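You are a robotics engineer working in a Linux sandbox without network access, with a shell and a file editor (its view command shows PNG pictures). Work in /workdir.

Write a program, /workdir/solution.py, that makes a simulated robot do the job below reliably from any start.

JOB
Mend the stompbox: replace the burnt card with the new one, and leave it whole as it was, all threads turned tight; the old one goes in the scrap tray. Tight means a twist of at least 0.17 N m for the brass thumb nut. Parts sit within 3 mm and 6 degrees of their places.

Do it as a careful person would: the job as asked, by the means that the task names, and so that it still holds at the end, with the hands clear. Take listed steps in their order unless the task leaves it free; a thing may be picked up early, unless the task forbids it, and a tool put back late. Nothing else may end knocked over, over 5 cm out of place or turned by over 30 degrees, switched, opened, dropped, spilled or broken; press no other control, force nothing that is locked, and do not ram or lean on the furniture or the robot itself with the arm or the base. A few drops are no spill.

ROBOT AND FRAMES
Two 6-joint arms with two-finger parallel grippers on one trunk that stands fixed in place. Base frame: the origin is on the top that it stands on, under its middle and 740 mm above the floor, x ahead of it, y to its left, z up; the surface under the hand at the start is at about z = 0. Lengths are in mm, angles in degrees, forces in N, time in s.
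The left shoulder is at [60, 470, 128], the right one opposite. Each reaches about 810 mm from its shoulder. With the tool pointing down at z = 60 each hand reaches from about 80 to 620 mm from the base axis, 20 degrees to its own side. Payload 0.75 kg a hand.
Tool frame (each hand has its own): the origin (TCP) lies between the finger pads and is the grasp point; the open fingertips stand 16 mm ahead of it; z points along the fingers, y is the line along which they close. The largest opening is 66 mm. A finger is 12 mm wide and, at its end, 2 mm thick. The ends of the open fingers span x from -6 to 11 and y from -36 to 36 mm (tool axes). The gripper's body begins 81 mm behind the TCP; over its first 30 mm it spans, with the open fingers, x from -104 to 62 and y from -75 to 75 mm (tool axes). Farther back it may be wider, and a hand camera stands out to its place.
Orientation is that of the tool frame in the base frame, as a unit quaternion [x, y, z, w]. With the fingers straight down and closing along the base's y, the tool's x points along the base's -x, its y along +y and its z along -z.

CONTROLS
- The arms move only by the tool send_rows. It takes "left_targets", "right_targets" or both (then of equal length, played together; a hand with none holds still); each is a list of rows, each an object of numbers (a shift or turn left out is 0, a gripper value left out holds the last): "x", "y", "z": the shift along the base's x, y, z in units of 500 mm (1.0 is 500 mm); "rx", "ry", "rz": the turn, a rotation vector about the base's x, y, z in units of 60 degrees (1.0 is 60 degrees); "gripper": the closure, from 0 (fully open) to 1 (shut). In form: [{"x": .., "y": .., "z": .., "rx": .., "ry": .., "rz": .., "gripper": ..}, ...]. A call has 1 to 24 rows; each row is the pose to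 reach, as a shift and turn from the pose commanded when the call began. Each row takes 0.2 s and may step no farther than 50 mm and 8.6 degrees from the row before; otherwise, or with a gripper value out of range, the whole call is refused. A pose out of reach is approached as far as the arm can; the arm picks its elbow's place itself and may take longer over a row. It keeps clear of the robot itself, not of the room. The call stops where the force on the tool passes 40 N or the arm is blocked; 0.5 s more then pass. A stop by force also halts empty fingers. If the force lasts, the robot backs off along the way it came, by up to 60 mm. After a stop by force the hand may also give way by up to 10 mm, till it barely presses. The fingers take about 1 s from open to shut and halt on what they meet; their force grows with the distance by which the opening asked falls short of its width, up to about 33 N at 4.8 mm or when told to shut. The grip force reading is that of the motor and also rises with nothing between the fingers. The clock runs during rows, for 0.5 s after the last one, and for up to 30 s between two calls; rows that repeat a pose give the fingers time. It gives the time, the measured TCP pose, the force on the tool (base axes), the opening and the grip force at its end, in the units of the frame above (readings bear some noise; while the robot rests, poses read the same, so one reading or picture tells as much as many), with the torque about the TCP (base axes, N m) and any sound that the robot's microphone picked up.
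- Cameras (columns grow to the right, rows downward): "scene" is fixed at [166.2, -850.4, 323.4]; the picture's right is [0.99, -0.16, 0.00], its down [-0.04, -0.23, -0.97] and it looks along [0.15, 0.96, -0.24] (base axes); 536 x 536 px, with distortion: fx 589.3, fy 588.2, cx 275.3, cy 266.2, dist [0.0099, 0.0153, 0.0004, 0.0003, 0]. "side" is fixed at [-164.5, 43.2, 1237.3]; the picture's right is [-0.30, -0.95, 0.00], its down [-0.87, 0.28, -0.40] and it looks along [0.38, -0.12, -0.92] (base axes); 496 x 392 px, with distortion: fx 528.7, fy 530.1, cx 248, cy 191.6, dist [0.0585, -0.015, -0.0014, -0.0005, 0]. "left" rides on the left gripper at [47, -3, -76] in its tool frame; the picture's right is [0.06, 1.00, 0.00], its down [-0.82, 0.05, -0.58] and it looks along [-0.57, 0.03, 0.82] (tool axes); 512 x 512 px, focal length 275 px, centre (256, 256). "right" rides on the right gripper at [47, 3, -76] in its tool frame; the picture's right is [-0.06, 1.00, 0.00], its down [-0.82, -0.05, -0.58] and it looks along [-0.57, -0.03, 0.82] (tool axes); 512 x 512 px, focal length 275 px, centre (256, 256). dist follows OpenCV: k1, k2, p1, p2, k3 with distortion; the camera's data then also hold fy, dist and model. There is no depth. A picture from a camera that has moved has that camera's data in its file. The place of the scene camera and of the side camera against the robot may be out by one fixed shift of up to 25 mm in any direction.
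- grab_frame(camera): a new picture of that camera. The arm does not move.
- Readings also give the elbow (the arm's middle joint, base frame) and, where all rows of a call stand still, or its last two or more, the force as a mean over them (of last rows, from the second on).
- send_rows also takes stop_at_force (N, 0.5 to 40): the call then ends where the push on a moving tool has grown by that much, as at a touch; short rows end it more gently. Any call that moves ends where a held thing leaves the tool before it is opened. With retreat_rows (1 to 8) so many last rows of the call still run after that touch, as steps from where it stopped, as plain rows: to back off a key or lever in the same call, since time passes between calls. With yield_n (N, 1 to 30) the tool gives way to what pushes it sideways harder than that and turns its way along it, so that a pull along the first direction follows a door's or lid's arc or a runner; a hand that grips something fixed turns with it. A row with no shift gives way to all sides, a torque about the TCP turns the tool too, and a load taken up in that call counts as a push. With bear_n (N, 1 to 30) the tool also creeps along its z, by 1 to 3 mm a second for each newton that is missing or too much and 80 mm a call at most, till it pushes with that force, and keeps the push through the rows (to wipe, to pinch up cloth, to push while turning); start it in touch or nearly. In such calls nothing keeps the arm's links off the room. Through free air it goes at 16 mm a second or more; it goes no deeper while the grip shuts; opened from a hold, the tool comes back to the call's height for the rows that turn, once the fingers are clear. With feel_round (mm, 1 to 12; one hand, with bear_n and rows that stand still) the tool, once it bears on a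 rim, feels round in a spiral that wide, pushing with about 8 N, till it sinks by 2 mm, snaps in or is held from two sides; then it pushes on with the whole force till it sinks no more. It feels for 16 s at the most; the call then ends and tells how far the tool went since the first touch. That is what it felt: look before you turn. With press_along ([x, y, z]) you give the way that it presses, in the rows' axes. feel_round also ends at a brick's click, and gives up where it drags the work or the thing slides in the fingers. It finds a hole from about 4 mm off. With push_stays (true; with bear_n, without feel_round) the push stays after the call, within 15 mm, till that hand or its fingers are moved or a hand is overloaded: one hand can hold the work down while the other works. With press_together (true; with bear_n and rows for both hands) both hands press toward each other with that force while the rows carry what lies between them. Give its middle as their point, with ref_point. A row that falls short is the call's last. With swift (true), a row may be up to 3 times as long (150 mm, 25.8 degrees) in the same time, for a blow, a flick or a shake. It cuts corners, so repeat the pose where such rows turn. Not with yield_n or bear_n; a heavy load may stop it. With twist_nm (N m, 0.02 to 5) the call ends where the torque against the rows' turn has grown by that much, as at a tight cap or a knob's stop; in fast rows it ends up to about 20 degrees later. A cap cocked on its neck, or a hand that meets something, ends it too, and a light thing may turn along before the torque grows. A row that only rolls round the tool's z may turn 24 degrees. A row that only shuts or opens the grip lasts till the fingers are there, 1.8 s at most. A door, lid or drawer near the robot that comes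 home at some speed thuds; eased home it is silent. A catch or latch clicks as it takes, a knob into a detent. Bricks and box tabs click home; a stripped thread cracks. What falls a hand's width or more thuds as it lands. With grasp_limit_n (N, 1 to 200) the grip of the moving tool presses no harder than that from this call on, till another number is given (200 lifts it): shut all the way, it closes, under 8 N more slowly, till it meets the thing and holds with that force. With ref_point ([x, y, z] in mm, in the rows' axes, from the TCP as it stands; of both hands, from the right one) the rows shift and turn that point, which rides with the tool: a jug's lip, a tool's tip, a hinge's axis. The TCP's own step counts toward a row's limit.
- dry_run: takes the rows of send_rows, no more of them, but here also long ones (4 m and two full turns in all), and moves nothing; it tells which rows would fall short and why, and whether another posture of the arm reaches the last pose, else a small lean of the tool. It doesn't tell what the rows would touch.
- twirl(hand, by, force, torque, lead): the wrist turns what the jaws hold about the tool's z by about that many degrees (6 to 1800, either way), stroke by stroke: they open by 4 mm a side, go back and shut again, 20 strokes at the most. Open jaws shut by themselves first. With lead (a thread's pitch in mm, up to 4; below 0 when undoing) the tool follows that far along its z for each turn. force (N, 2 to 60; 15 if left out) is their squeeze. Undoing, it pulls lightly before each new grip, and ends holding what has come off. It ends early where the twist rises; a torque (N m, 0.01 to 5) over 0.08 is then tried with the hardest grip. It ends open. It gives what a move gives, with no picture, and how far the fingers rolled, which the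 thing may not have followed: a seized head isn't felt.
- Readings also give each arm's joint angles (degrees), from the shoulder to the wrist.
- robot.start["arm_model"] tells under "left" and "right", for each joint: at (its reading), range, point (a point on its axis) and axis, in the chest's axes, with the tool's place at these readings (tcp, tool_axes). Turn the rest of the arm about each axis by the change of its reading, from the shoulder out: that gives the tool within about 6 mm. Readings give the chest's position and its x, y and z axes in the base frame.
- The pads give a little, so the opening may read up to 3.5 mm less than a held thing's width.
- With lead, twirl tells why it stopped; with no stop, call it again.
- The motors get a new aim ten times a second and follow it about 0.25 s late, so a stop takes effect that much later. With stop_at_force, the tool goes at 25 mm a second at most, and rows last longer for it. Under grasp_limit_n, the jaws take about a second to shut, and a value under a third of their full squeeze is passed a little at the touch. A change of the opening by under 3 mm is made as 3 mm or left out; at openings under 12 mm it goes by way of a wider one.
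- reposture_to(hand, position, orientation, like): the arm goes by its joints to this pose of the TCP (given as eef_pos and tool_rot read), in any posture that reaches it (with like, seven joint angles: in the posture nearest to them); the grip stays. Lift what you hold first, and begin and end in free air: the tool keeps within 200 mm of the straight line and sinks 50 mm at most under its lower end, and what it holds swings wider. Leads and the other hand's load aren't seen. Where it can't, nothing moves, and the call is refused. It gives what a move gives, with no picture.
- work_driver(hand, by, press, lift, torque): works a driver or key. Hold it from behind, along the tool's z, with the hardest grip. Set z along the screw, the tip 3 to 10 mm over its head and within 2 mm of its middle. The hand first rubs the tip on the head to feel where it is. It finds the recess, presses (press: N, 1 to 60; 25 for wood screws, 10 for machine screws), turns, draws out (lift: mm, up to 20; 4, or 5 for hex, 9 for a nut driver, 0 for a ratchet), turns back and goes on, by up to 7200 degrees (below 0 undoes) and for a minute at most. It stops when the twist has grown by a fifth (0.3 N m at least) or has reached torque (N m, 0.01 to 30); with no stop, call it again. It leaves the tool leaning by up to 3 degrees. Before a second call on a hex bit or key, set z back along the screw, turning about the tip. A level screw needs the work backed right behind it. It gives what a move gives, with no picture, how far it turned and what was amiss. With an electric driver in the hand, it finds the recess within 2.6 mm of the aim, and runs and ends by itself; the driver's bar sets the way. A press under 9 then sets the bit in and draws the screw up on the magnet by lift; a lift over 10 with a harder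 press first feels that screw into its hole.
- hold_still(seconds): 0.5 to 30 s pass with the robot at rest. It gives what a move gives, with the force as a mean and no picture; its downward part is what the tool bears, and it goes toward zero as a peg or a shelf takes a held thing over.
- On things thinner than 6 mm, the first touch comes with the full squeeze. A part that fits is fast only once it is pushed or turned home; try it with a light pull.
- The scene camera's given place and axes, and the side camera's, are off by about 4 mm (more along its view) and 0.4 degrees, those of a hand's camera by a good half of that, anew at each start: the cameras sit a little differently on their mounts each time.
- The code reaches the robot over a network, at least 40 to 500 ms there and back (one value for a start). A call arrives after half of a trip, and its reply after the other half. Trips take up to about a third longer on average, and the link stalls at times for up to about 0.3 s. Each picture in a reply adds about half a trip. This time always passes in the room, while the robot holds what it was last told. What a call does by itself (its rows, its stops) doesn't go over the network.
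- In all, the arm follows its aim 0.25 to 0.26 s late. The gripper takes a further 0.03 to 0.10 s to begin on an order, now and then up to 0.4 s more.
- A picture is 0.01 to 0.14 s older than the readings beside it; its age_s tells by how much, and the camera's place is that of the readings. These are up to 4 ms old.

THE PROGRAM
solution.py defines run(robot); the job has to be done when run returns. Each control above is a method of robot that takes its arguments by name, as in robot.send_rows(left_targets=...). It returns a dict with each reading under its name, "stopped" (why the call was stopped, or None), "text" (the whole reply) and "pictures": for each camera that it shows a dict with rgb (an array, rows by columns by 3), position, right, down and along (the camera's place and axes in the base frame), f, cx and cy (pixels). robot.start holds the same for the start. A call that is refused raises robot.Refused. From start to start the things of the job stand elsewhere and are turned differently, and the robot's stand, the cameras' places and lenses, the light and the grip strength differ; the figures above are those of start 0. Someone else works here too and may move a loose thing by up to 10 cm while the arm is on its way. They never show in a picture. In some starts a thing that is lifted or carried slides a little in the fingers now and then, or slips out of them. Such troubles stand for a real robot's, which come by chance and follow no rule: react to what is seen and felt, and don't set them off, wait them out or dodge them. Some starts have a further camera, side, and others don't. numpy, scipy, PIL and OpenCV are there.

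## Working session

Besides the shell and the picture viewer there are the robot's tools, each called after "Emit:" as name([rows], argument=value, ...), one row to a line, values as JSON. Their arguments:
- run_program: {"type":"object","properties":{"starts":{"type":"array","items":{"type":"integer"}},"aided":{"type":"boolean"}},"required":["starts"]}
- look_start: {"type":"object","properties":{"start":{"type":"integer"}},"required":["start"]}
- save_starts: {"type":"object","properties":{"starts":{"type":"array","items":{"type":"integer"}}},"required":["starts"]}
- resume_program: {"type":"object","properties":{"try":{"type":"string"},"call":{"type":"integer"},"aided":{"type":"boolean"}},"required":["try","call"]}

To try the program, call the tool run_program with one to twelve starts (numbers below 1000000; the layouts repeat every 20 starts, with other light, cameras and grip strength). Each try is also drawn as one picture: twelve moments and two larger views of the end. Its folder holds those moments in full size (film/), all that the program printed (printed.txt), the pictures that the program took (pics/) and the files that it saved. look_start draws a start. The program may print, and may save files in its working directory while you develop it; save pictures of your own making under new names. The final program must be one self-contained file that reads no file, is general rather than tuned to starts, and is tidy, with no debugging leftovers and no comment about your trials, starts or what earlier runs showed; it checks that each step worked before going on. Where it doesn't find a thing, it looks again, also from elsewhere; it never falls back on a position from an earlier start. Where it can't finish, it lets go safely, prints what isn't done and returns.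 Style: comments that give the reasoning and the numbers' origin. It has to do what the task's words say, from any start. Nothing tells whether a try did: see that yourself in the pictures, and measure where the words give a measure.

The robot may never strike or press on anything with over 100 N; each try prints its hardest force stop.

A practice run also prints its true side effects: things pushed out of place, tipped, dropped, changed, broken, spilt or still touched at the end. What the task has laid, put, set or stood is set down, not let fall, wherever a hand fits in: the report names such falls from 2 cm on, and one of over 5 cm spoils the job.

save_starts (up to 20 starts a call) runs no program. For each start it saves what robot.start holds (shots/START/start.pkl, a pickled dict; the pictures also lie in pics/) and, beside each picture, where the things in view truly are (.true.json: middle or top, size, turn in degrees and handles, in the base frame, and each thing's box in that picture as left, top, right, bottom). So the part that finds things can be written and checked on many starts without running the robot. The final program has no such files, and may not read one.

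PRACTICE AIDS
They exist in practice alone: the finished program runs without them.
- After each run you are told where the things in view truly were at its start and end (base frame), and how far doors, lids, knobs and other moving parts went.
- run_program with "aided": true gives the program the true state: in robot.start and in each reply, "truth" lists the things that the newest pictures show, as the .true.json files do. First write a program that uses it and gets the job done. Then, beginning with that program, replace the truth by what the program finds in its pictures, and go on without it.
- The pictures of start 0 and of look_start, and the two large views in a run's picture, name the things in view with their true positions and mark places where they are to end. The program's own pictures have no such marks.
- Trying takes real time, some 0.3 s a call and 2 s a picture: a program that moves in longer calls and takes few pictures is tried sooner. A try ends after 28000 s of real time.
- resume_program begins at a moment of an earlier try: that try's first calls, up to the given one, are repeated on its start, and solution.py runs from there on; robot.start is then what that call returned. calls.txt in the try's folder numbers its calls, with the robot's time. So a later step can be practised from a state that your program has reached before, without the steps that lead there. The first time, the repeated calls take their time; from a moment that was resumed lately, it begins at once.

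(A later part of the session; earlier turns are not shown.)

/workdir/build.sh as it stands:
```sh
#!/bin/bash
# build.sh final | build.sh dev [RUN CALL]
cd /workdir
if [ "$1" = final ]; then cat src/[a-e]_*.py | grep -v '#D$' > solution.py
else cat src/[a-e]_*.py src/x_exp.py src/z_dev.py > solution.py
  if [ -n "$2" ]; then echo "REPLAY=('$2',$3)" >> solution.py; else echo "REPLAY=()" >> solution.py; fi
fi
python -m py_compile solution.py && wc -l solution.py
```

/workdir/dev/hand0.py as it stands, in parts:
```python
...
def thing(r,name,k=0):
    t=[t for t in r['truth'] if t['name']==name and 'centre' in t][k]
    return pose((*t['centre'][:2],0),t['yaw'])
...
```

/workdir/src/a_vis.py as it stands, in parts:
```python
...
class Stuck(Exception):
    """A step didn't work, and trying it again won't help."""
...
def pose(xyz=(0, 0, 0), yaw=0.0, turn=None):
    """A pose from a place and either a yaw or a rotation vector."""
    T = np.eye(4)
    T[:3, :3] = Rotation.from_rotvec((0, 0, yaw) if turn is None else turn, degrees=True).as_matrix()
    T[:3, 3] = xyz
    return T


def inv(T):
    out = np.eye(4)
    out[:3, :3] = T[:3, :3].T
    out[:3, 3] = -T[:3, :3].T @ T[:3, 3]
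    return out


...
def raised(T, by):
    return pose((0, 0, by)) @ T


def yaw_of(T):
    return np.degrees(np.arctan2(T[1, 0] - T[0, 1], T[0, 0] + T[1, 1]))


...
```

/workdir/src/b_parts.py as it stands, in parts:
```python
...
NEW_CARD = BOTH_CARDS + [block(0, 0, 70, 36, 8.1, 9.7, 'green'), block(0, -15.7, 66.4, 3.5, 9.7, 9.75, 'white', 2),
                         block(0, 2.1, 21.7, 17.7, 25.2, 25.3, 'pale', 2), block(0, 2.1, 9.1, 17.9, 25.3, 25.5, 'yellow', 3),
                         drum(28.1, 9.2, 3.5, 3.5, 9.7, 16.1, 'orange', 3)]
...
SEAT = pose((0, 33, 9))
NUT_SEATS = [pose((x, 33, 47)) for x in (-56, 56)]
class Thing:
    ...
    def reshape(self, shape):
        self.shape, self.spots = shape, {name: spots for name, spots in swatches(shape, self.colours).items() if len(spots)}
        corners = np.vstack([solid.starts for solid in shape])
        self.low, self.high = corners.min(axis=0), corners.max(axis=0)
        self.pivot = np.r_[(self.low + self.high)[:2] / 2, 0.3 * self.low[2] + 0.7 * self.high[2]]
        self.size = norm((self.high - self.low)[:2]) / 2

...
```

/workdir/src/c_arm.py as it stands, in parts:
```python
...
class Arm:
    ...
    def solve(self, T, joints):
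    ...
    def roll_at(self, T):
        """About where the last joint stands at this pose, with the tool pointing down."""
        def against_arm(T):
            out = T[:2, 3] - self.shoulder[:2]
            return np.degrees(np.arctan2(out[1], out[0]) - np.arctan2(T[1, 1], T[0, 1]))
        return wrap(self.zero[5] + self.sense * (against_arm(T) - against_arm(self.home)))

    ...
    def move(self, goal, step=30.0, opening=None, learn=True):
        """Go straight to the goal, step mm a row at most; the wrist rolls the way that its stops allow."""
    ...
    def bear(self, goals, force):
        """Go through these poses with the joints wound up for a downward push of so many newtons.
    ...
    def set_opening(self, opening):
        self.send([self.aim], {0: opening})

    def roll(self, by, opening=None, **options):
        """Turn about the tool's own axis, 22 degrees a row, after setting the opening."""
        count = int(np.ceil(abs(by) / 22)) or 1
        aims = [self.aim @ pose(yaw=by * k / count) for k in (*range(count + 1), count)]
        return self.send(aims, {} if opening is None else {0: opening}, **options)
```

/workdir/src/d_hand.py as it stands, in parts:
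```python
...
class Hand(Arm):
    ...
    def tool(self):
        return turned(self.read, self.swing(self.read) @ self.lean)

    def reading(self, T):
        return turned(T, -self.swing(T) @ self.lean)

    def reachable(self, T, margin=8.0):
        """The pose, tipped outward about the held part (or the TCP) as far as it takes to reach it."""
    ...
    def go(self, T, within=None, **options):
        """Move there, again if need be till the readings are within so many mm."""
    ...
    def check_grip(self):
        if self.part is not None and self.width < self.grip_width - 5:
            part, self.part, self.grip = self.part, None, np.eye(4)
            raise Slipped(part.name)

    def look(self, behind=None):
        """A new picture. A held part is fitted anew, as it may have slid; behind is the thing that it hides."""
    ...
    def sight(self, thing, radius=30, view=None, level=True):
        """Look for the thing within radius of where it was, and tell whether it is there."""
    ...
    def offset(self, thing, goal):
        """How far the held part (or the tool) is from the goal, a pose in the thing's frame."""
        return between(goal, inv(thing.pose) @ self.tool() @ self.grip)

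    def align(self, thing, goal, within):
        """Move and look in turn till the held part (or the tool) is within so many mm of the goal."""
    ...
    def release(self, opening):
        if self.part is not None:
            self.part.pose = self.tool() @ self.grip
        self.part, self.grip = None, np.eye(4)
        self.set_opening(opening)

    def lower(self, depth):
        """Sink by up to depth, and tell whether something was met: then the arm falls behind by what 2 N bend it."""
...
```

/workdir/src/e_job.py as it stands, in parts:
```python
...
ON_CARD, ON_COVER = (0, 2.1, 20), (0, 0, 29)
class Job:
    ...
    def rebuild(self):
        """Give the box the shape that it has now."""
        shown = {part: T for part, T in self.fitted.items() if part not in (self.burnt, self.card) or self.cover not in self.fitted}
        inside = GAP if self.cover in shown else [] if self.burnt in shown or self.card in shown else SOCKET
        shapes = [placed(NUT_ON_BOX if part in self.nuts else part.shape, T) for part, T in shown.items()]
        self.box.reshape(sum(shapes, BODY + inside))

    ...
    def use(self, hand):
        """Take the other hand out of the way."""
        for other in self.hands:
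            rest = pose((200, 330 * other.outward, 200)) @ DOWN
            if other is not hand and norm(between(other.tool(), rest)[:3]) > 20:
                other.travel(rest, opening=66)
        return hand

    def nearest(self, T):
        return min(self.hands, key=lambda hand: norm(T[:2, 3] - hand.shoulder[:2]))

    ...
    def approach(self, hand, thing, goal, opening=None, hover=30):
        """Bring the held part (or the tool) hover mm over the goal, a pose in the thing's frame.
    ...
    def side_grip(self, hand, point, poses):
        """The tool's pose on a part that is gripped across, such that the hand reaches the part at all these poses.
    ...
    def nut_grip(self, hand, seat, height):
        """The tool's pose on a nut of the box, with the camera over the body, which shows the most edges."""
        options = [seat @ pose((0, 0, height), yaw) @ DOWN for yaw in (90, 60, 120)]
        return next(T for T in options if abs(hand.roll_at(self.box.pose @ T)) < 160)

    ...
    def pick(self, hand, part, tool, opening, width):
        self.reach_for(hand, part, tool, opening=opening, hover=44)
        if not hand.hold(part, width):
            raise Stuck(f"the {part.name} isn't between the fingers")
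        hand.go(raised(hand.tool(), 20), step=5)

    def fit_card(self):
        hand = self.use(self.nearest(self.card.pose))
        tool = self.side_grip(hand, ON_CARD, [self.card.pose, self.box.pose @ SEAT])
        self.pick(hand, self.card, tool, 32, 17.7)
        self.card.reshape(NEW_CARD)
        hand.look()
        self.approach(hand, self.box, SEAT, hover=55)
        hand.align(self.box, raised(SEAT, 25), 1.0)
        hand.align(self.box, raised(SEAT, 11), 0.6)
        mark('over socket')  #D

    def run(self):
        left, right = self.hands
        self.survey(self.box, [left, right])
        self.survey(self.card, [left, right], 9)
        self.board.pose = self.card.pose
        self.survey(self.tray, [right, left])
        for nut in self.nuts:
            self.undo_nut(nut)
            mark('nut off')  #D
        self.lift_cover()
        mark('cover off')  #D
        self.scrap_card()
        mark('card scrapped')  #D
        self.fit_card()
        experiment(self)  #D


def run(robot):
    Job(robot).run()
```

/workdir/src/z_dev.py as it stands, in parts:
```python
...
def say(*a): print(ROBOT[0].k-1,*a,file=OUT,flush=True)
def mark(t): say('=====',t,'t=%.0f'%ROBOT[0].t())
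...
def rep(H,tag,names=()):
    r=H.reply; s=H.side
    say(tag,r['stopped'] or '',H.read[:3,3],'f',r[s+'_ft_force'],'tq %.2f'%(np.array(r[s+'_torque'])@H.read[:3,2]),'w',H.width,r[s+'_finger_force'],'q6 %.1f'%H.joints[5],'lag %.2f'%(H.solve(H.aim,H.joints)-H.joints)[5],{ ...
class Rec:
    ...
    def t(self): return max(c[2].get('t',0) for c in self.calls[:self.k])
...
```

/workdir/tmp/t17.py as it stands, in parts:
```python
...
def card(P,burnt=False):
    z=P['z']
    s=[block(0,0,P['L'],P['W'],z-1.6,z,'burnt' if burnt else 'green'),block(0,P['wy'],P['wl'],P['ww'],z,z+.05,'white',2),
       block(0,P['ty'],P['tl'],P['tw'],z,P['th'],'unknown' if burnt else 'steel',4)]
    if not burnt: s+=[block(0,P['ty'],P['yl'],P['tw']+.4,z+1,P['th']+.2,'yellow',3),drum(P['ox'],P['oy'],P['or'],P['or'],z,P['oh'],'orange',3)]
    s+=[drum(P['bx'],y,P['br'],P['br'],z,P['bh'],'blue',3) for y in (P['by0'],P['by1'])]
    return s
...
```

Emit:
resume_program(try="023_start9", call=235, aided=true)

```text
start 9: the program ran to its end; ended at 470 s after 3 calls; force stops 0; side effects: pd card is still touched; picture: runs/024_start9/film.png
truly, at the start (base frame, mm): stompbox middle [239.0, 29.0, 29.0], turned -125.0 degrees; stompbox cover middle [266.0, 10.0, 28.0], turned -125.0 degrees; new card middle [360.0, 213.0, 22.0], turned -87.0 degrees; brass thumb nut middle [299.0, 55.0, 55.0], turned -125.0 degrees; brass thumb nut middle [234.0, -36.0, 55.0], turned -125.0 degrees; scrap tray top [360.0, -227.0, 4.0], turned -89.0 degrees; spares board middle [348.0, 212.0, 8.0], turned -87.0 degrees; scrap tray middle [360.0, -227.0, 13.0], turned -89.0 degrees; stompbox leaflet middle [649.0, -9.0, 133.0], turned -93.0 degrees; red synth plug middle [320.0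, 455.0, 7.0], turned -90.0 degrees; blue synth plug middle [320.0, -456.0, 7.0], turned -90.0 degrees; red synth plug middle [320.0, 480.0, 7.0], turned -90.0 degrees; blue synth plug middle [320.0, -481.0, 7.0], turned -90.0 degrees; red synth lead middle [436.0, 468.0, 2.0]; blue synth lead middle [436.0, -468.0, 2.0]; yellow synth plug middle [320.0, 502.0, 7.0], turned -90.0 degrees
truly, at the end (base frame, mm): stompbox middle [241.0, 34.0, 29.0], turned -127.0 degrees; stompbox cover middle [79.0, 213.0, 19.0], turned -127.0 degrees; new card middle [271.0, 8.0, 28.0], turned -128.0 degrees; brass thumb nut middle [158.0, 152.0, 9.0], turned 10.0 degrees; brass thumb nut middle [175.0, -110.0, 9.0], turned -108.0 degrees; burnt card middle [366.0, -228.0, 17.0], turned -94.0 degrees; scrap tray top [360.0, -227.0, 4.0], turned -89.0 degrees; spares board middle [348.0, 212.0, 8.0], turned -87.0 degrees; scrap tray middle [360.0, -227.0, 13.0], turned -89.0 degrees; blue synth plug middle [320.0, -456.0, 7.0], turned -90.0 degrees; blue synth plug middle [320.0, -481.0, 7.0], turned -90.0 degrees; green synth plug middle [320.0, -502.0, 7.0], turned -90.0 degrees; green synth plug middle [320.0, -527.0, 7.0], turned -90.0 degrees; white synth plug middle [320.0, -548.0, 7.0], turned -90.0 degrees; white synth plug middle [320.0, -573.0, 7.0], turned -90.0 degrees; blue synth lead middle [436.0, -468.0, 2.0]
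```

```bash
cd /workdir; d=$(ls -d runs/* | tail -1); echo $d; sed -n '/over socket/,$p' $d/log.txt | cut -c1-1200
```

```text
runs/024_start9
235 ===== over socket t=438
235 offset [ 0.44  0.28 11.05  0.04  0.09 -0.06]
235 before  [262.84   4.65  51.29] f [-1.3, 1.4, -2.1] tq -0.01 w 16.7 33.1 q6 -62.2 lag -0.08  stompbox 241,34,29/-127/0 new card 268,13,33/-127/2
236 t: 469.3
left_eef_pos: [265.4, 0.5, 47.4]
left_tool_rot: [0.888, 0.456, -0.046, 0.017]
left_ft_force: [-3.9, 7.8, 10.7]
left_mean force: [0.08, -0.88, 9.9]
left_torque: [0.25, 0.15, 0.06]
left_grip_width: 16.7
left_finger_force: 32.9
left_joint angles: [64.4, 34.8, 0.0, 73.5, 5.5, 69.7, -63.1]
left_elbow: [154.9, 272.1, 340.0]
right_eef_pos: [200.6, -330.7, 201.4]
right_tool_rot: [0.001, 1.0, -0.025, -0.012]
right_ft_force: [-0.5, -0.5, -0.3]
right_mean force: [-0.1, -0.13, -0.04]
right_torque: [0.01, 0.01, 0.02]
right_grip_width: 65.9
right_finger_force: 0.0
right_joint angles: [45.7, -28.6, 0.0, 122.2, -0.9, 89.3, 45.8]
right_elbow: [-4.0, -535.0, 420.0]
left joints allow a turn about the tool's z of: [110.0, -230.0]
the left tool went since the first touch: [0.9, -1.5, -0.5]
chest position: [0.1, -0.0, 128.0]
chest axes: [[1.0, 0.0, 0.0001], [0.0, 1.0, 0.0], [-0.0001, 0.0, 1.0]]
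236 felt  [265.4   0.5  47.4] f [-3.9, 7.8, 10.7] tq -0.09 w 16.7 32.9 q6 -63.2 lag 0.95 {'the left tool went since the first touch': [0.9, -1.5, -0.5]} stompbox 241,34,29/-127/0 new card 271,8,28/-128/0
236 offset [ 2.92  5.43  7.04  1.37 -1.07 -0.65]
237   #40 held new card 0.80 271 moved [ 0.4  -0.03 -0.22  0.04  1.25  0.09] at [ 4.75 -1.83 27.42] sd [0.09 0.11 0.19 0.57 0.31 0.2 ]
238 [{'name': 'stompbox', 'centre': [241.0, 34.0, 29.0], 'size': [156.0, 126.0, 57.0], 'yaw': -127.0, 'tilt': 0, 'foot_top_z': [0.0, 57.0]}, {'name': 'new card', 'centre': [271.0, 8.0, 28.0], 'size': [70.0, 36.0, 26.0], 'yaw': -128.0, 'tilt': 0, 'foot_top_z': [15.0, 41.0]}]
238 ===== end cpu 14 t=469
```

```bash
cd /workdir; cat >> src/d_hand.py <<'E'

    def seek(self, thing, seat, rim, play):
        """Try the held part at one spot after another till it sinks past the rim, so many mm over its seat.

        The arm is too soft sideways to slide a part about. The pictures are good to about 0.8 mm; each miss
        makes the spots within play mm of it unlikely, and the likeliest one left comes next.
        """
        spots = np.mgrid[-3:3.1:0.2, -3:3.1:0.2]
        chance = np.exp(-0.5 * (norm(spots, axis=0) / 0.8) ** 2) + 0.003
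        for _ in range(12):
            best = cv2.GaussianBlur(chance, (0, 0), play / 0.2).argmax()
            over = thing.pose @ seat @ pose((*spots.reshape(2, -1)[:, best], rim + 2)) @ inv(self.grip)
            self.go(over, within=play)
            self.move(self.reading(self.reachable(raised(over, -6))), step=2, learn=False)
            self.check_grip()
            at = self.offset(thing, seat)
            say('   peck', spots.reshape(2, -1)[:, best], at)  #D
            if at[2] < rim - 2.2:
                return True
            chance *= 1 - 0.8 * (np.abs(spots - at[:2, None, None]).max(axis=0) < play)
            self.go(raised(self.tool(), rim + 2 - at[2]))
        return False
E
cat > src/x_exp.py <<'E'


def experiment(job):
    H=job.hands[0]
    say('offset',H.offset(job.box,SEAT)); rep(H,'before',('new card','stompbox'))
    for n in range(4):
        say(H.seek(job.box,SEAT,7,0.6))
        if n<3: H.go(job.box.pose@raised(SEAT,20)@inv(H.grip))
    H.look()
    for f in (4,8,12,16,20,25,30):
        H.bear([H.read],f); rep(H,'bear %d'%f); say('offset',H.offset(job.box,SEAT))
        if 'heard' in H.reply: break
    H.look(); H.robot.grab_frame(camera='scene')
    say([t for t in ROBOT[0].calls[-1][2]['truth'] if t['name'] in ('new card','stompbox')])
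E
./build.sh dev 023_start9 235
```

```text
1080 solution.py
```

Emit:
resume_program(try="023_start9", call=235, aided=true)

```text
start 9: the program ran to its end; ended at 557 s after 72 calls; force stops 0; side effects: pd card is still touched; picture: runs/025_start9/film.png
truly, at the start (base frame, mm): stompbox middle [239.0, 29.0, 29.0], turned -125.0 degrees; stompbox cover middle [266.0, 10.0, 28.0], turned -125.0 degrees; new card middle [360.0, 213.0, 22.0], turned -87.0 degrees; brass thumb nut middle [299.0, 55.0, 55.0], turned -125.0 degrees; brass thumb nut middle [234.0, -36.0, 55.0], turned -125.0 degrees; scrap tray top [360.0, -227.0, 4.0], turned -89.0 degrees; spares board middle [348.0, 212.0, 8.0], turned -87.0 degrees; scrap tray middle [360.0, -227.0, 13.0], turned -89.0 degrees; stompbox leaflet middle [649.0, -9.0, 133.0], turned -93.0 degrees; red synth plug middle [320.0, 455.0, 7.0], turned -90.0 degrees; blue synth plug middle [320.0, -456.0, 7.0], turned -90.0 degrees; red synth plug middle [320.0, 480.0, 7.0], turned -90.0 degrees; blue synth plug middle [320.0, -481.0, 7.0], turned -90.0 degrees; red synth lead middle [436.0, 468.0, 2.0]; blue synth lead middle [436.0, -468.0, 2.0]; yellow synth plug middle [320.0, 502.0, 7.0], turned -90.0 degrees
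truly, at the end (base frame, mm): stompbox middle [241.0, 34.0, 29.0], turned -127.0 degrees; stompbox cover middle [79.0, 213.0, 19.0], turned -127.0 degrees; new card middle [268.0, 14.0, 22.0], turned -127.0 degrees; brass thumb nut middle [158.0, 152.0, 9.0], turned 10.0 degrees; brass thumb nut middle [175.0, -110.0, 9.0], turned -108.0 degrees; burnt card middle [366.0, -228.0, 17.0], turned -94.0 degrees; scrap tray top [360.0, -227.0, 4.0], turned -89.0 degrees; spares board middle [348.0, 212.0, 8.0], turned -87.0 degrees; scrap tray middle [360.0, -227.0, 13.0], turned -89.0 degrees; blue synth plug middle [320.0, -456.0, 7.0], turned -90.0 degrees; blue synth plug middle [320.0, -481.0, 7.0], turned -90.0 degrees; green synth plug middle [320.0, -502.0, 7.0], turned -90.0 degrees; green synth plug middle [320.0, -527.0, 7.0], turned -90.0 degrees; white synth plug middle [320.0, -548.0, 7.0], turned -90.0 degrees; white synth plug middle [320.0, -573.0, 7.0], turned -90.0 degrees; blue synth lead middle [436.0, -468.0, 2.0]
```

```bash
cd /workdir; d=$(ls -d runs/* | tail -1); echo $d; sed -n '/over socket/,$p' $d/log.txt | cut -c1-400
```

```text
runs/025_start9
235 ===== over socket t=438
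235 offset [ 0.44  0.28 11.05  0.04  0.09 -0.06]
235 before  [262.84   4.65  51.29] f [-1.3, 1.4, -2.1] tq -0.01 w 16.7 33.1 q6 -62.2 lag -0.08  stompbox 241,34,29/-127/0 new card 268,13,33/-127/2
240    peck [0. 0.] [ 1.    1.11  7.63  0.28 -0.22  0.  ]
246    peck [0. 0.] [ 0.38  0.74  7.44  0.33 -0.12 -0.  ]
250    peck [-0.2 -0.2] [ 0.82  0.5   7.43  0.28 -0.22  0.  ]
255    peck [-0.2 -0.4] [ 0.49  0.58  7.34  0.34 -0.12 -0.05]
261    peck [-0.2 -0.4] [-0.27  0.1   2.55  0.13 -0.01 -0.05]
261 True
267    peck [0. 0.] [ 0.82  0.86  7.23  0.28 -0.22  0.  ]
273    peck [0. 0.] [-0.01  0.94  7.44  0.33 -0.12  0.1 ]
277    peck [ 0.  -0.2] [-0.72 -0.95  2.86 -0.13 -0.01  0.01]
277 True
283    peck [0. 0.] [ 0.4   0.75  7.25  0.08 -0.12  0.01]
289    peck [-0.2 -0.2] [-0.01 -0.48  2.27 -0.22  0.04  0.02]
289 True
293    peck [0. 0.] [ 0.44  0.43  7.44  0.18 -0.17  0.11]
296    peck [-0.2 -0.2] [ 0.3   0.77  7.14  0.23 -0.07  0.  ]
301    peck [-0.2 -0.4] [-0.61 -0.67  2.57 -0.22  0.05  0.12]
301 True
302   #40 held new card 0.78 261 moved [ 0.09  0.   -0.04  0.14  0.3   0.  ] at [ 4.45 -1.8  27.61] sd [0.08 0.11 0.18 0.6  0.29 0.19]
303 bear 4  [263.1   6.3  42.7] f [-0.5, 0.1, 1.8] tq -0.02 w 16.7 32.7 q6 -62.4 lag 0.14  
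303 offset [-1.15 -0.52  2.51 -0.21  0.39  0.  ]
304 bear 8  [263.    6.   41.7] f [1.9, -3.8, 4.3] tq -0.01 w 16.7 32.7 q6 -62.3 lag -0.05  
304 offset [-0.95 -0.36  1.52 -0.11  0.59 -0.16]
305 HEARD snap
305 bear 12  [262.1   5.8  40.6] f [-2.2, 1.0, 7.6] tq -0.07 w 16.7 33.1 q6 -62.1 lag -0.30 {'heard': 'snap'} 
305 offset [-0.48 -0.87  0.44  0.11  1.   -0.32]
306   #41 held new card 0.79 268 moved [-0.11  0.08 -0.01 -0.39 -0.33 -0.07] at [ 4.34 -1.72 27.6 ] sd [0.09 0.1  0.18 0.55 0.3  0.19]
307 [{'name': 'stompbox', 'centre': [241.0, 34.0, 29.0], 'size': [156.0, 126.0, 57.0], 'yaw': -127.0, 'tilt': 0, 'foot_top_z': [0.0, 57.0]}, {'name': 'new card', 'centre': [268.0, 14.0, 22.0], 'size': [70.0, 36.0, 26.0], 'yaw': -127.0, 'tilt': 1, 'foot_top_z': [8.0, 36.0]}]
307 ===== end cpu 14 t=557
```

```bash
cd /workdir; python - <<'E'
p='src/d_hand.py'; s=open(p).read()
old=s[s.index("        for _ in range(12):\n            best = cv2.GaussianBlur(chance"):]
new="""        drift = np.zeros(2)
        for _ in range(12):
            spot = spots.reshape(2, -1)[:, cv2.GaussianBlur(chance, (0, 0), play / 0.2).argmax()]
            over = thing.pose @ seat @ pose((*(spot - drift), rim + 2)) @ inv(self.grip)
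            self.go(over, within=1.0, step=10)
            self.move(self.reading(self.reachable(raised(over, -6))), step=2, learn=False)
            self.check_grip()
            at = self.offset(thing, seat)
            say('   peck', spot, at)  #D
            if at[2] < rim - 2.2:
                return True
            chance *= 1 - 0.8 * (np.abs(spots - at[:2, None, None]).max(axis=0) < play)
            drift += 0.4 * (at[:2] - spot)
            self.go(raised(self.tool(), rim + 2 - at[2]))
        return False
"""
s=s.replace(old,new); open(p,'w').write(s)
p='src/e_job.py'; s=open(p).read()
old=s[s.index("    def fit_card(self):"):s.index("    def run(self):")]
new='''    def insert(self, hand, seat, rim, play):
        """Start the held part in its seat. Lower down it hides the box, so the last look is from 45 mm up."""
        for _ in range(4):
            self.approach(hand, self.box, seat, hover=60)
            if hand.align(self.box, raised(seat, 45), 1.5) and hand.seek(self.box, seat, rim, play):
                return
        raise Stuck(f"the {hand.part.name} won't go into its place")

    def fit_card(self):
        hand = self.use(self.nearest(self.card.pose))
        tool = self.side_grip(hand, ON_CARD, [self.card.pose, self.box.pose @ SEAT])
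        self.pick(hand, self.card, tool, 32, 17.7)
        self.card.reshape(NEW_CARD)
        self.insert(hand, SEAT, 7, 0.6)
        for force in range(8, 33, 4):
            hand.bear([hand.read], force)
            rep(hand, 'bear %d' % force); say('offset', hand.offset(self.box, SEAT))  #D
            if 'heard' in hand.reply:
                break
        self.leave_on_box(hand, SEAT, 32)

    def leave_on_box(self, hand, seat, opening):
        self.fitted[hand.part] = seat
        self.rebuild()
        hand.move(hand.read, learn=False)
        hand.release(opening)
        hand.go(raised(hand.tool(), 45), step=10)
        hand.sight(self.box)

    def fit_cover(self):
        hand = self.use(self.nearest(self.cover.pose))
        tool = self.side_grip(hand, ON_COVER, [self.cover.pose, self.box.pose @ SEAT])
        self.pick(hand, self.cover, tool, 66, 52)
        self.insert(hand, SEAT, 12, 1.0)
        hand.lower(14)
        say('offset', hand.offset(self.box, SEAT))  #D
        self.leave_on_box(hand, SEAT, 66)

    def do_up_nut(self, nut, seat):
        hand = self.use(self.nearest(self.box.pose @ seat))
        tool = inv(seat) @ self.nut_grip(hand, seat, 20)
        yaws = yaw_of(self.box.pose) + np.array([0, 60, -60, 120, -120, 180])
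        nut.pose = next(T for T in (pose(nut.pose[:3, 3], yaw) for yaw in yaws) if abs(hand.roll_at(T @ tool)) < 150)
        self.pick(hand, nut, tool, 40, 25)
        self.insert(hand, seat, 10, 0.6)
        mark('nut on stud')  #D

'''
s=s.replace(old,new)
s=s.replace("""        self.fit_card()
""","""        self.fit_card()
        mark('card in')  #D
        self.fit_cover()
        mark('cover on')  #D
        self.do_up_nut(self.nuts[0], NUT_SEATS[0])
""")
open(p,'w').write(s)
E
printf '\n\ndef experiment(job): pass\n' > src/x_exp.py; ./build.sh dev 023_start9 202
```

```text
1111 solution.py
```

Emit:
resume_program(try="023_start9", call=202, aided=true)

```text
start 9: the program ran to its end; ended at 531 s after 91 calls; force stops 0; side effects: pd nut0 is still touched; picture: runs/026_start9/film.png
truly, at the start (base frame, mm): stompbox middle [239.0, 29.0, 29.0], turned -125.0 degrees; stompbox cover middle [266.0, 10.0, 28.0], turned -125.0 degrees; new card middle [360.0, 213.0, 22.0], turned -87.0 degrees; brass thumb nut middle [299.0, 55.0, 55.0], turned -125.0 degrees; brass thumb nut middle [234.0, -36.0, 55.0], turned -125.0 degrees; scrap tray top [360.0, -227.0, 4.0], turned -89.0 degrees; spares board middle [348.0, 212.0, 8.0], turned -87.0 degrees; scrap tray middle [360.0, -227.0, 13.0], turned -89.0 degrees; stompbox leaflet middle [649.0, -9.0, 133.0], turned -93.0 degrees; red synth plug middle [320.0, 455.0, 7.0], turned -90.0 degrees; blue synth plug middle [320.0, -456.0, 7.0], turned -90.0 degrees; red synth plug middle [320.0, 480.0, 7.0], turned -90.0 degrees; blue synth plug middle [320.0, -481.0, 7.0], turned -90.0 degrees; red synth lead middle [436.0, 468.0, 2.0]; blue synth lead middle [436.0, -468.0, 2.0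]; yellow synth plug middle [320.0, 502.0, 7.0], turned -90.0 degrees
truly, at the end (base frame, mm): stompbox middle [241.0, 34.0, 29.0], turned -127.0 degrees; stompbox cover middle [268.0, 13.0, 28.0], turned -127.0 degrees; new card middle [268.0, 14.0, 22.0], turned -128.0 degrees; brass thumb nut middle [301.0, 59.0, 61.0], turned 10.0 degrees; brass thumb nut middle [175.0, -110.0, 9.0], turned -108.0 degrees; burnt card middle [366.0, -228.0, 17.0], turned -94.0 degrees; scrap tray top [360.0, -227.0, 4.0], turned -89.0 degrees; spares board middle [348.0, 212.0, 8.0], turned -87.0 degrees; blue synth plug middle [320.0, -456.0, 7.0], turned -90.0 degrees; scrap tray middle [360.0, -227.0, 13.0], turned -89.0 degrees; blue synth plug middle [320.0, -481.0, 7.0], turned -90.0 degrees; green synth plug middle [320.0, -502.0, 7.0], turned -90.0 degrees; green synth plug middle [320.0, -527.0, 7.0], turned -90.0 degrees; white synth plug middle [320.0, -548.0, 7.0], turned -90.0 degrees; white synth plug middle [320.0, -573.0, 7.0], turned -90.0 degrees; blue synth lead middle [436.0, -468.0, 2.0]
```

```bash
cd /workdir; d=$(ls -d runs/* | tail -1); echo $d; sed -n '/hold new card/,$p' $d/log.txt | cut -c1-200
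```

```text
runs/026_start9
201 hold new card 16.7
206   #30 held new card 0.80 268 moved [ 0.62 -0.52 -0.17 -0.53  0.2   0.12] at [ 4.32 -1.94 27.78] sd [0.08 0.13 0.19 0.64 0.33 0.2 ]
206   #30 l saw stompbox 0.85 200 at [235.54  28.71   3.29] -125.3 moved [ 16.34 -10.68   2.48  -0.12] lean [3.56 1.4 ] spare 77
210   #31 held new card 0.84 258 moved [ 0.02  0.16 -0.14 -0.73 -0.03  0.01] at [ 4.33 -1.78 27.64] sd [0.09 0.11 0.19 0.55 0.32 0.2 ]
210   #31 l saw stompbox 0.89 177 at [235.79  28.85   4.05] -125.0 moved [-0.19 -0.1   0.76  0.33] lean [3.81 1.47] spare 73
213   #32 held new card 0.82 278 moved [-0.02 -0.07  0.08  0.13 -0.03  0.01] at [ 4.31 -1.85 27.72] sd [0.08 0.1  0.18 0.54 0.32 0.2 ]
213   #32 l saw stompbox 0.91 157 at [235.88  28.97   3.39] -125.0 moved [ 0.17 -0.09 -0.66  0.03] lean [3.92 1.43] spare 76
213    align [ 0.12  0.37 -0.6  -0.26  0.09  0.23]
215    peck [0. 0.] [ 0.96  1.61  7.59  0.26 -0.2  -0.01]
218    peck [0. 0.] [-0.16 -0.37  2.82 -0.04 -0.04  0.1 ]
219 bear 8  [263.2   6.   41.9] f [-2.2, 2.1, 3.4] tq 0.02 w 16.7 33.4 q6 -62.4 lag 0.05  
219 offset [-1.04  0.06  1.84  0.11  0.27 -0.16]
220 bear 12  [262.7   6.1  41.5] f [-0.5, -3.3, 8.7] tq -0.07 w 16.7 32.7 q6 -62.3 lag -0.09  
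220 offset [-1.   -0.31  1.45  0.26  0.57 -0.42]
221 HEARD snap
221 bear 16  [262.    6.   40.4] f [-4.9, 4.8, 12.2] tq -0.05 w 16.7 32.9 q6 -62.1 lag -0.27 {'heard': 'snap'} 
221 offset [-0.66 -0.74  0.37  0.42  0.87 -0.53]
225   #33 l saw stompbox 0.84 453 at [235.48  29.4    3.99] -125.5 moved [ 0.01 -0.72  0.61 -0.55] lean [3.3  1.48] spare 77
225 ===== card in t=434
225 side grip left 0 1.1792150655389517
229   #34 l saw cover 1.00 570 at [ 68.36 209.35   2.45] -124.0 moved [ 0.32 -0.7  -0.27 -0.19] lean [3.27 1.87] spare 302
231   #35 l saw cover 1.00 672 at [ 69.01 209.15   2.44] -123.7 moved [-0.14  0.7  -0.01  0.29] lean [3.16 2.02] spare 314
231    align [ 1.09  0.36  0.16 -0.31 -0.21  0.13]
233   #36 l saw cover 0.99 812 at [ 69.71 209.15   2.57] -123.4 moved [-0.38  0.6   0.13  0.29] lean [2.97 2.08] spare 324
233    align [ 0.77  0.82  0.28 -0.32 -0.12  0.22]
235   #37 l saw cover 0.99 810 at [ 69.64 209.25   2.5 ] -123.4 moved [-0.05 -0.11 -0.07 -0.02] lean [2.94 2.09] spare 324
235    align [ 0.07  0.86  0.19 -0.29  0.05 -0.02]
236 hold cover 51.5
240   #38 held cover 0.98 763 moved [ 0.3   0.14 -0.06 -0.03  0.01 -0.01] at [ 5.56  0.05 37.73] sd [0.07 0.05 0.12 0.28 0.11 0.07]
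240   #38 l saw stompbox 0.91 136 at [234.31  29.62   4.73] -125.1 moved [ 0.45 -1.05  0.73  0.39] lean [3.33 2.  ] spare 71
245   #39 held cover 0.99 758 moved [ 0.    0.   -0.01  0.   -0.    0.  ] at [ 5.56  0.06 37.72] sd [0.08 0.05 0.13 0.28 0.12 0.07]
245   #39 l saw stompbox 0.90 141 at [235.56  29.65   4.11] -125.0 moved [-0.28  0.56 -0.62  0.16] lean [3.58 1.84] spare 80
245    align [ 1.56  0.79  0.29 -0.01  0.14  0.14]
250   #40 held cover 0.98 754 moved [ 0.01 -0.   -0.01 -0.    0.    0.  ] at [ 5.57  0.06 37.72] sd [0.08 0.05 0.13 0.28 0.12 0.08]
250   #40 l saw stompbox 0.88 140 at [235.49  29.52   4.06] -125.0 moved [ 0.31 -0.31 -0.05 -0.01] lean [3.79 1.73] spare 79
250    align [ 0.01  0.55  1.39 -0.06  0.17 -0.08]
254    peck [0. 0.] [-0.95 -0.98  8.24 -0.12  0.21  0.07]
255    lower [ 0.1  0.8 -0.8] bend 2.7 
256    lower [ 0.2  0.7 -0.6] bend 2.7 
257    lower [ 0.5 -0.2 -0.9] bend 2.7 
258    lower [ 0.3 -0.3  0.2] bend 2.7 
259    lower [ 0.1 -0.8  2. ] bend 2.7 
260    lower [ 0.6 -0.9  3.8] bend 2.7 
261    lower [ 0.6 -0.9  5.8] bend 2.7 
261 offset [-0.38  0.36  0.02  0.39 -0.05  0.15]
265   #41 l saw stompbox 0.95 661 at [236.05  29.     4.53] -125.3 moved [ 0.24  0.51  0.47 -0.28] lean [3.76 1.48] spare 79
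265 ===== cover on t=489
268   #42 l saw thumb nut 0.95 84 at [148.52 148.57   6.66] -125.3 moved [-0.15 -0.75  0.19  0.  ] lean [3.76 1.48] spare 247
270   #43 l saw thumb nut 0.86 83 at [149.   148.65   5.69] -125.3 moved [-0.34  0.35 -0.98  0.  ] lean [3.76 1.48] spare 255
270    align [ 0.53  0.83 -1.27 -0.15 -0.02  0.09]
274   #44 l saw thumb nut 0.84 110 at [149.66 148.72   4.74] -125.3 moved [-0.44  0.49 -0.95 -0.  ] lean [3.76 1.48] spare 264
274    align [ 0.81  0.11 -0.14  0.02 -0.12  0.06]
275 hold thumb nut 23.2
279   #45 held thumb nut 0.63 79 moved [-0.46 -0.18  0.72 -0.03  0.08 -0.  ] at [-1.61  0.15 20.98] sd [0.16 0.41 0.61 0.66 0.68 0.01]
279   #45 l saw stompbox 0.88 456 at [235.35  28.75   4.38] -125.1 moved [ 0.61 -0.44 -0.15  0.12] lean [3.72 1.87] spare 94
282   #46 held thumb nut 0.61 75 moved [-0.22  0.06  0.31 -0.02  0.04 -0.  ] at [-1.83  0.21 21.29] sd [0.14 0.43 0.62 0.66 0.68 0.01]
282   #46 l saw stompbox 0.90 431 at [237.15  28.32   3.4 ] -125.5 moved [-0.67  1.76 -0.97 -0.33] lean [4.22 1.66] spare 100
282    align [ 1.07 -0.33 -0.43 -0.12  0.47 -0.39]
287    peck [0. 0.] [ 0.88  0.44 11.31  0.44 -0.22 -0.18]
290    peck [-0.2  0. ] [ 0.69  0.45 11.31  0.42 -0.11  0.08]
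293    peck [-0.2 -0.2] [-0.44 -1.18  7.11  0.16 -0.07 -0.02]
293 ===== nut on stud t=531
293 ===== end cpu 13 t=531
```

```bash
cd /workdir; cat > src/x_exp.py <<'E'


def experiment(job):
    H=job.hands[0]; N=('brass thumb nut','stompbox'); seat=NUT_SEATS[0]
    H.bear([H.read],3); rep(H,'bear',N); say(H.offset(job.box,seat))
    H.roll(150-H.sense*H.joints[5]); rep(H,'first',N); say(H.offset(job.box,seat))
    H.part=None
    for k in range(5):
        H.roll(-300,opening=36); 
        H.roll(300,opening=0); rep(H,'stroke',N); say(H.offset(job.box,seat))
    H.roll(-300,opening=36)
    H.set_opening(0)
    H.look()
    for k in range(15):
        H.roll(20); rep(H,'slow',N)
        if (H.solve(H.aim,H.joints)-H.joints)[5]>1.0: break
    H.look()
E
./build.sh dev 026_start9 293
```

```text
1125 solution.py
```

Emit:
resume_program(try="026_start9", call=293, aided=true)

```text
start 9: the program ran to its end; ended at 609 s after 31 calls; force stops 0; side effects: pd nut0 is still touched; picture: runs/027_start9/film.png
truly, at the start (base frame, mm): stompbox middle [239.0, 29.0, 29.0], turned -125.0 degrees; stompbox cover middle [266.0, 10.0, 28.0], turned -125.0 degrees; new card middle [360.0, 213.0, 22.0], turned -87.0 degrees; brass thumb nut middle [299.0, 55.0, 55.0], turned -125.0 degrees; brass thumb nut middle [234.0, -36.0, 55.0], turned -125.0 degrees; scrap tray top [360.0, -227.0, 4.0], turned -89.0 degrees; spares board middle [348.0, 212.0, 8.0], turned -87.0 degrees; scrap tray middle [360.0, -227.0, 13.0], turned -89.0 degrees; stompbox leaflet middle [649.0, -9.0, 133.0], turned -93.0 degrees; red synth plug middle [320.0, 455.0, 7.0], turned -90.0 degrees; blue synth plug middle [320.0, -456.0, 7.0], turned -90.0 degrees; red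 synth plug middle [320.0, 480.0, 7.0], turned -90.0 degrees; blue synth plug middle [320.0, -481.0, 7.0], turned -90.0 degrees; red synth lead middle [436.0, 468.0, 2.0]; blue synth lead middle [436.0, -468.0, 2.0]; yellow synth plug middle [320.0, 502.0, 7.0], turned -90.0 degrees
truly, at the end (base frame, mm): stompbox middle [241.0, 36.0, 29.0], turned -125.0 degrees; stompbox cover middle [268.0, 17.0, 28.0], turned -125.0 degrees; new card middle [268.0, 17.0, 22.0], turned -126.0 degrees; brass thumb nut middle [300.0, 63.0, 56.0], turned -163.0 degrees; brass thumb nut middle [175.0, -110.0, 9.0], turned -108.0 degrees; burnt card middle [366.0, -228.0, 17.0], turned -94.0 degrees; scrap tray top [360.0, -227.0, 4.0], turned -89.0 degrees; spares board middle [348.0, 212.0, 8.0], turned -87.0 degrees; blue synth plug middle [320.0, -456.0, 7.0], turned -90.0 degrees; scrap tray middle [360.0, -227.0, 13.0], turned -89.0 degrees; blue synth plug middle [320.0, -481.0, 7.0], turned -90.0 degrees; green synth plug middle [320.0, -502.0, 7.0], turned -90.0 degrees; green synth plug middle [320.0, -527.0, 7.0], turned -90.0 degrees; white synth plug middle [320.0, -548.0, 7.0], turned -90.0 degrees; white synth plug middle [320.0, -573.0, 7.0], turned -90.0 degrees; blue synth lead middle [436.0, -468.0, 2.0]
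```

```bash
cd /workdir; d=$(ls -d runs/* | tail -1); echo $d; sed -n '/nut on stud/,$p' $d/log.txt | cut -c1-250
```

```text
runs/027_start9
293 ===== nut on stud t=531
294 bear  [294.3  56.8  78.8] f [0.1, -0.4, 0.6] tq -0.01 w 23.2 33.3 q6 21.4 lag -0.00  stompbox 241,34,29/-127/0 brass thu 301,59,61/10/0 brass thu 175,-110,9/-108/0
294 [-0.45 -1.14  7.11  0.26 -0.04 -0.06]
295 first  [297.6  57.2  78.1] f [1.4, -3.3, -0.1] tq -0.11 w 23.2 32.7 q6 -149.4 lag -0.56  stompbox 241,35,29/-125/0 brass thu 300,62,61/-161/0 brass thu 175,-110,9/-108/0
295 [  -2.08   -2.14    6.38    0.15    0.82 -170.88]
297 stroke  [295.3  58.6  77.5] f [0.9, -1.7, 0.1] tq -0.14 w 23.2 33.0 q6 -149.3 lag -0.62  stompbox 241,36,29/-125/0 brass thu 300,62,60/-101/0 brass thu 175,-110,9/-108/0
297 [  -1.98   -5.05    5.8    -0.29   -0.03 -170.97]
299 stroke  [295.4  58.7  77. ] f [-1.6, 2.3, -0.2] tq -0.14 w 23.2 32.4 q6 -149.5 lag -0.41  stompbox 241,36,29/-125/0 brass thu 300,62,59/-42/0 brass thu 175,-110,9/-108/0
299 [  -2.08   -5.01    5.3    -0.13    0.01 -171.09]
301 stroke  [294.8  59.2  76.1] f [-0.2, -1.6, -0.8] tq -0.11 w 23.2 33.4 q6 -149.4 lag -0.56  stompbox 241,36,29/-125/0 brass thu 300,63,58/18/0 brass thu 175,-110,9/-108/0
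301 [  -2.19   -5.9     4.41   -0.35   -0.41 -170.96]
303 stroke  [295.4  59.6  75.9] f [2.1, -2.7, 0.1] tq -0.09 w 23.2 33.0 q6 -149.8 lag -0.15  stompbox 241,36,29/-125/0 brass thu 300,63,58/78/0 brass thu 175,-110,9/-108/0
303 [  -2.83   -5.63    4.21   -0.19   -0.38 -171.21]
305 stroke  [295.7  59.5  75.6] f [2.1, -2.6, -0.4] tq -0.15 w 23.2 33.1 q6 -149.5 lag -0.43  stompbox 241,36,29/-125/0 brass thu 300,63,57/138/0 brass thu 175,-110,9/-108/0
305 [  -2.93   -5.29    3.9    -0.24   -0.2  -170.97]
309 slow  [294.8  59.2  75.9] f [2.2, -4.0, 1.8] tq -0.12 w 23.2 33.2 q6 130.8 lag -0.70  stompbox 241,36,29/-125/0 brass thu 300,63,57/118/0 brass thu 175,-110,9/-108/0
310 slow  [294.7  59.3  75.8] f [1.8, -3.8, 2.1] tq -0.08 w 23.2 32.9 q6 110.3 lag -0.21  stompbox 241,36,29/-125/0 brass thu 300,63,57/98/0 brass thu 175,-110,9/-108/0
311 slow  [294.6  59.4  75.8] f [2.0, -4.3, 1.4] tq -0.06 w 23.2 32.9 q6 90.4 lag -0.39  stompbox 241,36,29/-125/0 brass thu 300,63,57/78/0 brass thu 175,-110,9/-108/0
312 slow  [294.5  59.6  75.7] f [-0.2, -1.6, -0.3] tq -0.07 w 23.2 32.9 q6 70.5 lag -0.48  stompbox 241,36,29/-125/0 brass thu 300,63,57/58/0 brass thu 175,-110,9/-108/0
313 slow  [294.3  59.7  75.8] f [-2.5, 3.6, -0.4] tq -0.14 w 23.2 32.9 q6 50.5 lag -0.50  stompbox 241,36,29/-125/0 brass thu 300,63,56/38/0 brass thu 175,-110,9/-108/0
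314 slow  [294.3  59.8  75.8] f [-3.9, 4.8, -0.6] tq -0.15 w 23.2 32.8 q6 30.6 lag -0.58  stompbox 241,36,29/-125/0 brass thu 300,63,56/18/0 brass thu 175,-110,9/-108/0
315 slow  [294.4  60.   75.8] f [-3.6, 5.2, 0.0] tq -0.10 w 23.2 32.9 q6 10.5 lag -0.48  stompbox 241,36,29/-125/0 brass thu 300,63,56/-2/0 brass thu 175,-110,9/-108/0
316 slow  [294.6  60.   75.7] f [0.4, 0.4, -0.2] tq -0.14 w 23.2 33.2 q6 -9.3 lag -0.72  stompbox 241,36,29/-125/0 brass thu 300,63,56/-22/0 brass thu 175,-110,9/-108/0
317 slow  [294.7  60.1  75.7] f [0.3, -0.3, -0.4] tq -0.11 w 23.2 33.1 q6 -29.5 lag -0.53  stompbox 241,36,29/-125/0 brass thu 300,63,56/-42/0 brass thu 175,-110,9/-108/0
318 slow  [295.   60.2  75.6] f [-0.9, 1.3, 0.3] tq -0.10 w 23.2 32.9 q6 -49.6 lag -0.38  stompbox 241,36,29/-125/0 brass thu 300,63,56/-62/0 brass thu 175,-110,9/-108/0
319 slow  [295.2  60.1  75.5] f [-2.5, 4.1, 0.1] tq -0.15 w 23.2 33.0 q6 -69.5 lag -0.44  stompbox 241,36,29/-125/0 brass thu 300,63,56/-82/0 brass thu 175,-110,9/-108/0
320 slow  [295.3  60.   75.5] f [0.6, -1.8, -0.4] tq -0.11 w 23.2 33.5 q6 -89.6 lag -0.39  stompbox 241,36,29/-125/0 brass thu 300,63,56/-103/0 brass thu 175,-110,9/-108/0
321 slow  [295.4  59.8  75.5] f [-1.1, 1.2, -0.2] tq -0.09 w 23.2 33.3 q6 -109.5 lag -0.45  stompbox 241,36,29/-125/0 brass thu 300,63,56/-122/0 brass thu 175,-110,9/-108/0
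322 slow  [295.4  59.7  75.4] f [-1.1, 1.9, -0.6] tq -0.16 w 23.2 33.3 q6 -129.3 lag -0.68  stompbox 241,36,29/-125/0 brass thu 300,63,56/-142/0 brass thu 175,-110,9/-108/0
323 slow  [295.5  59.3  75.3] f [1.8, -4.4, 1.3] tq -0.12 w 23.2 32.6 q6 -149.6 lag -0.36  stompbox 241,36,29/-125/0 brass thu 300,63,56/-163/0 brass thu 175,-110,9/-108/0
324 ===== end cpu 10 t=609
```

```bash
cd /workdir; cat >> src/x_exp.py <<'E'
    H.roll(-300,opening=36)
    H.set_opening(0)
    for k in range(60):
        H.roll(10 if abs((H.solve(H.aim,H.joints)-H.joints)[5])<0.9 else 2); rep(H,'slow',N)
        if 'heard' in H.reply or abs(H.joints[5])>160: break
    H.look()
E
./build.sh dev 027_start9 324
```

```text
1131 solution.py
```

Emit:
resume_program(try="027_start9", call=324, aided=true)

```text
start 9: the program ran to its end; ended at 671 s after 39 calls; force stops 0; side effects: none; picture: runs/028_start9/film.png
truly, at the start (base frame, mm): stompbox middle [239.0, 29.0, 29.0], turned -125.0 degrees; stompbox cover middle [266.0, 10.0, 28.0], turned -125.0 degrees; new card middle [360.0, 213.0, 22.0], turned -87.0 degrees; brass thumb nut middle [299.0, 55.0, 55.0], turned -125.0 degrees; brass thumb nut middle [234.0, -36.0, 55.0], turned -125.0 degrees; scrap tray top [360.0, -227.0, 4.0], turned -89.0 degrees; spares board middle [348.0, 212.0, 8.0], turned -87.0 degrees; scrap tray middle [360.0, -227.0, 13.0], turned -89.0 degrees; stompbox leaflet middle [649.0, -9.0, 133.0], turned -93.0 degrees; red synth plug middle [320.0, 455.0, 7.0], turned -90.0 degrees; blue synth plug middle [320.0, -456.0, 7.0], turned -90.0 degrees; red synth plug middle [320.0, 480.0, 7.0], turned -90.0 degrees; blue synth plug middle [320.0, -481.0, 7.0], turned -90.0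 degrees; red synth lead middle [436.0, 468.0, 2.0]; blue synth lead middle [436.0, -468.0, 2.0]; yellow synth plug middle [320.0, 502.0, 7.0], turned -90.0 degrees
truly, at the end (base frame, mm): stompbox middle [238.0, 37.0, 29.0], turned -124.0 degrees; stompbox cover middle [266.0, 18.0, 28.0], turned -124.0 degrees; brass thumb nut middle [297.0, 65.0, 55.0], turned -11.0 degrees; brass thumb nut middle [175.0, -110.0, 9.0], turned -108.0 degrees; burnt card middle [366.0, -228.0, 17.0], turned -94.0 degrees; scrap tray top [360.0, -227.0, 4.0], turned -89.0 degrees; spares board middle [348.0, 212.0, 8.0], turned -87.0 degrees; blue synth plug middle [320.0, -456.0, 7.0], turned -90.0 degrees; scrap tray middle [360.0, -227.0, 13.0], turned -89.0 degrees; blue synth plug middle [320.0, -481.0, 7.0], turned -90.0 degrees; green synth plug middle [320.0, -502.0, 7.0], turned -90.0 degrees; green synth plug middle [320.0, -527.0, 7.0], turned -90.0 degrees; white synth plug middle [320.0, -548.0, 7.0], turned -90.0 degrees; stompbox leaflet middle [649.0, -9.0, 133.0], turned -93.0 degrees; white synth plug middle [320.0, -573.0, 7.0], turned -90.0 degrees; blue synth lead middle [436.0, -468.0, 2.0]
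```

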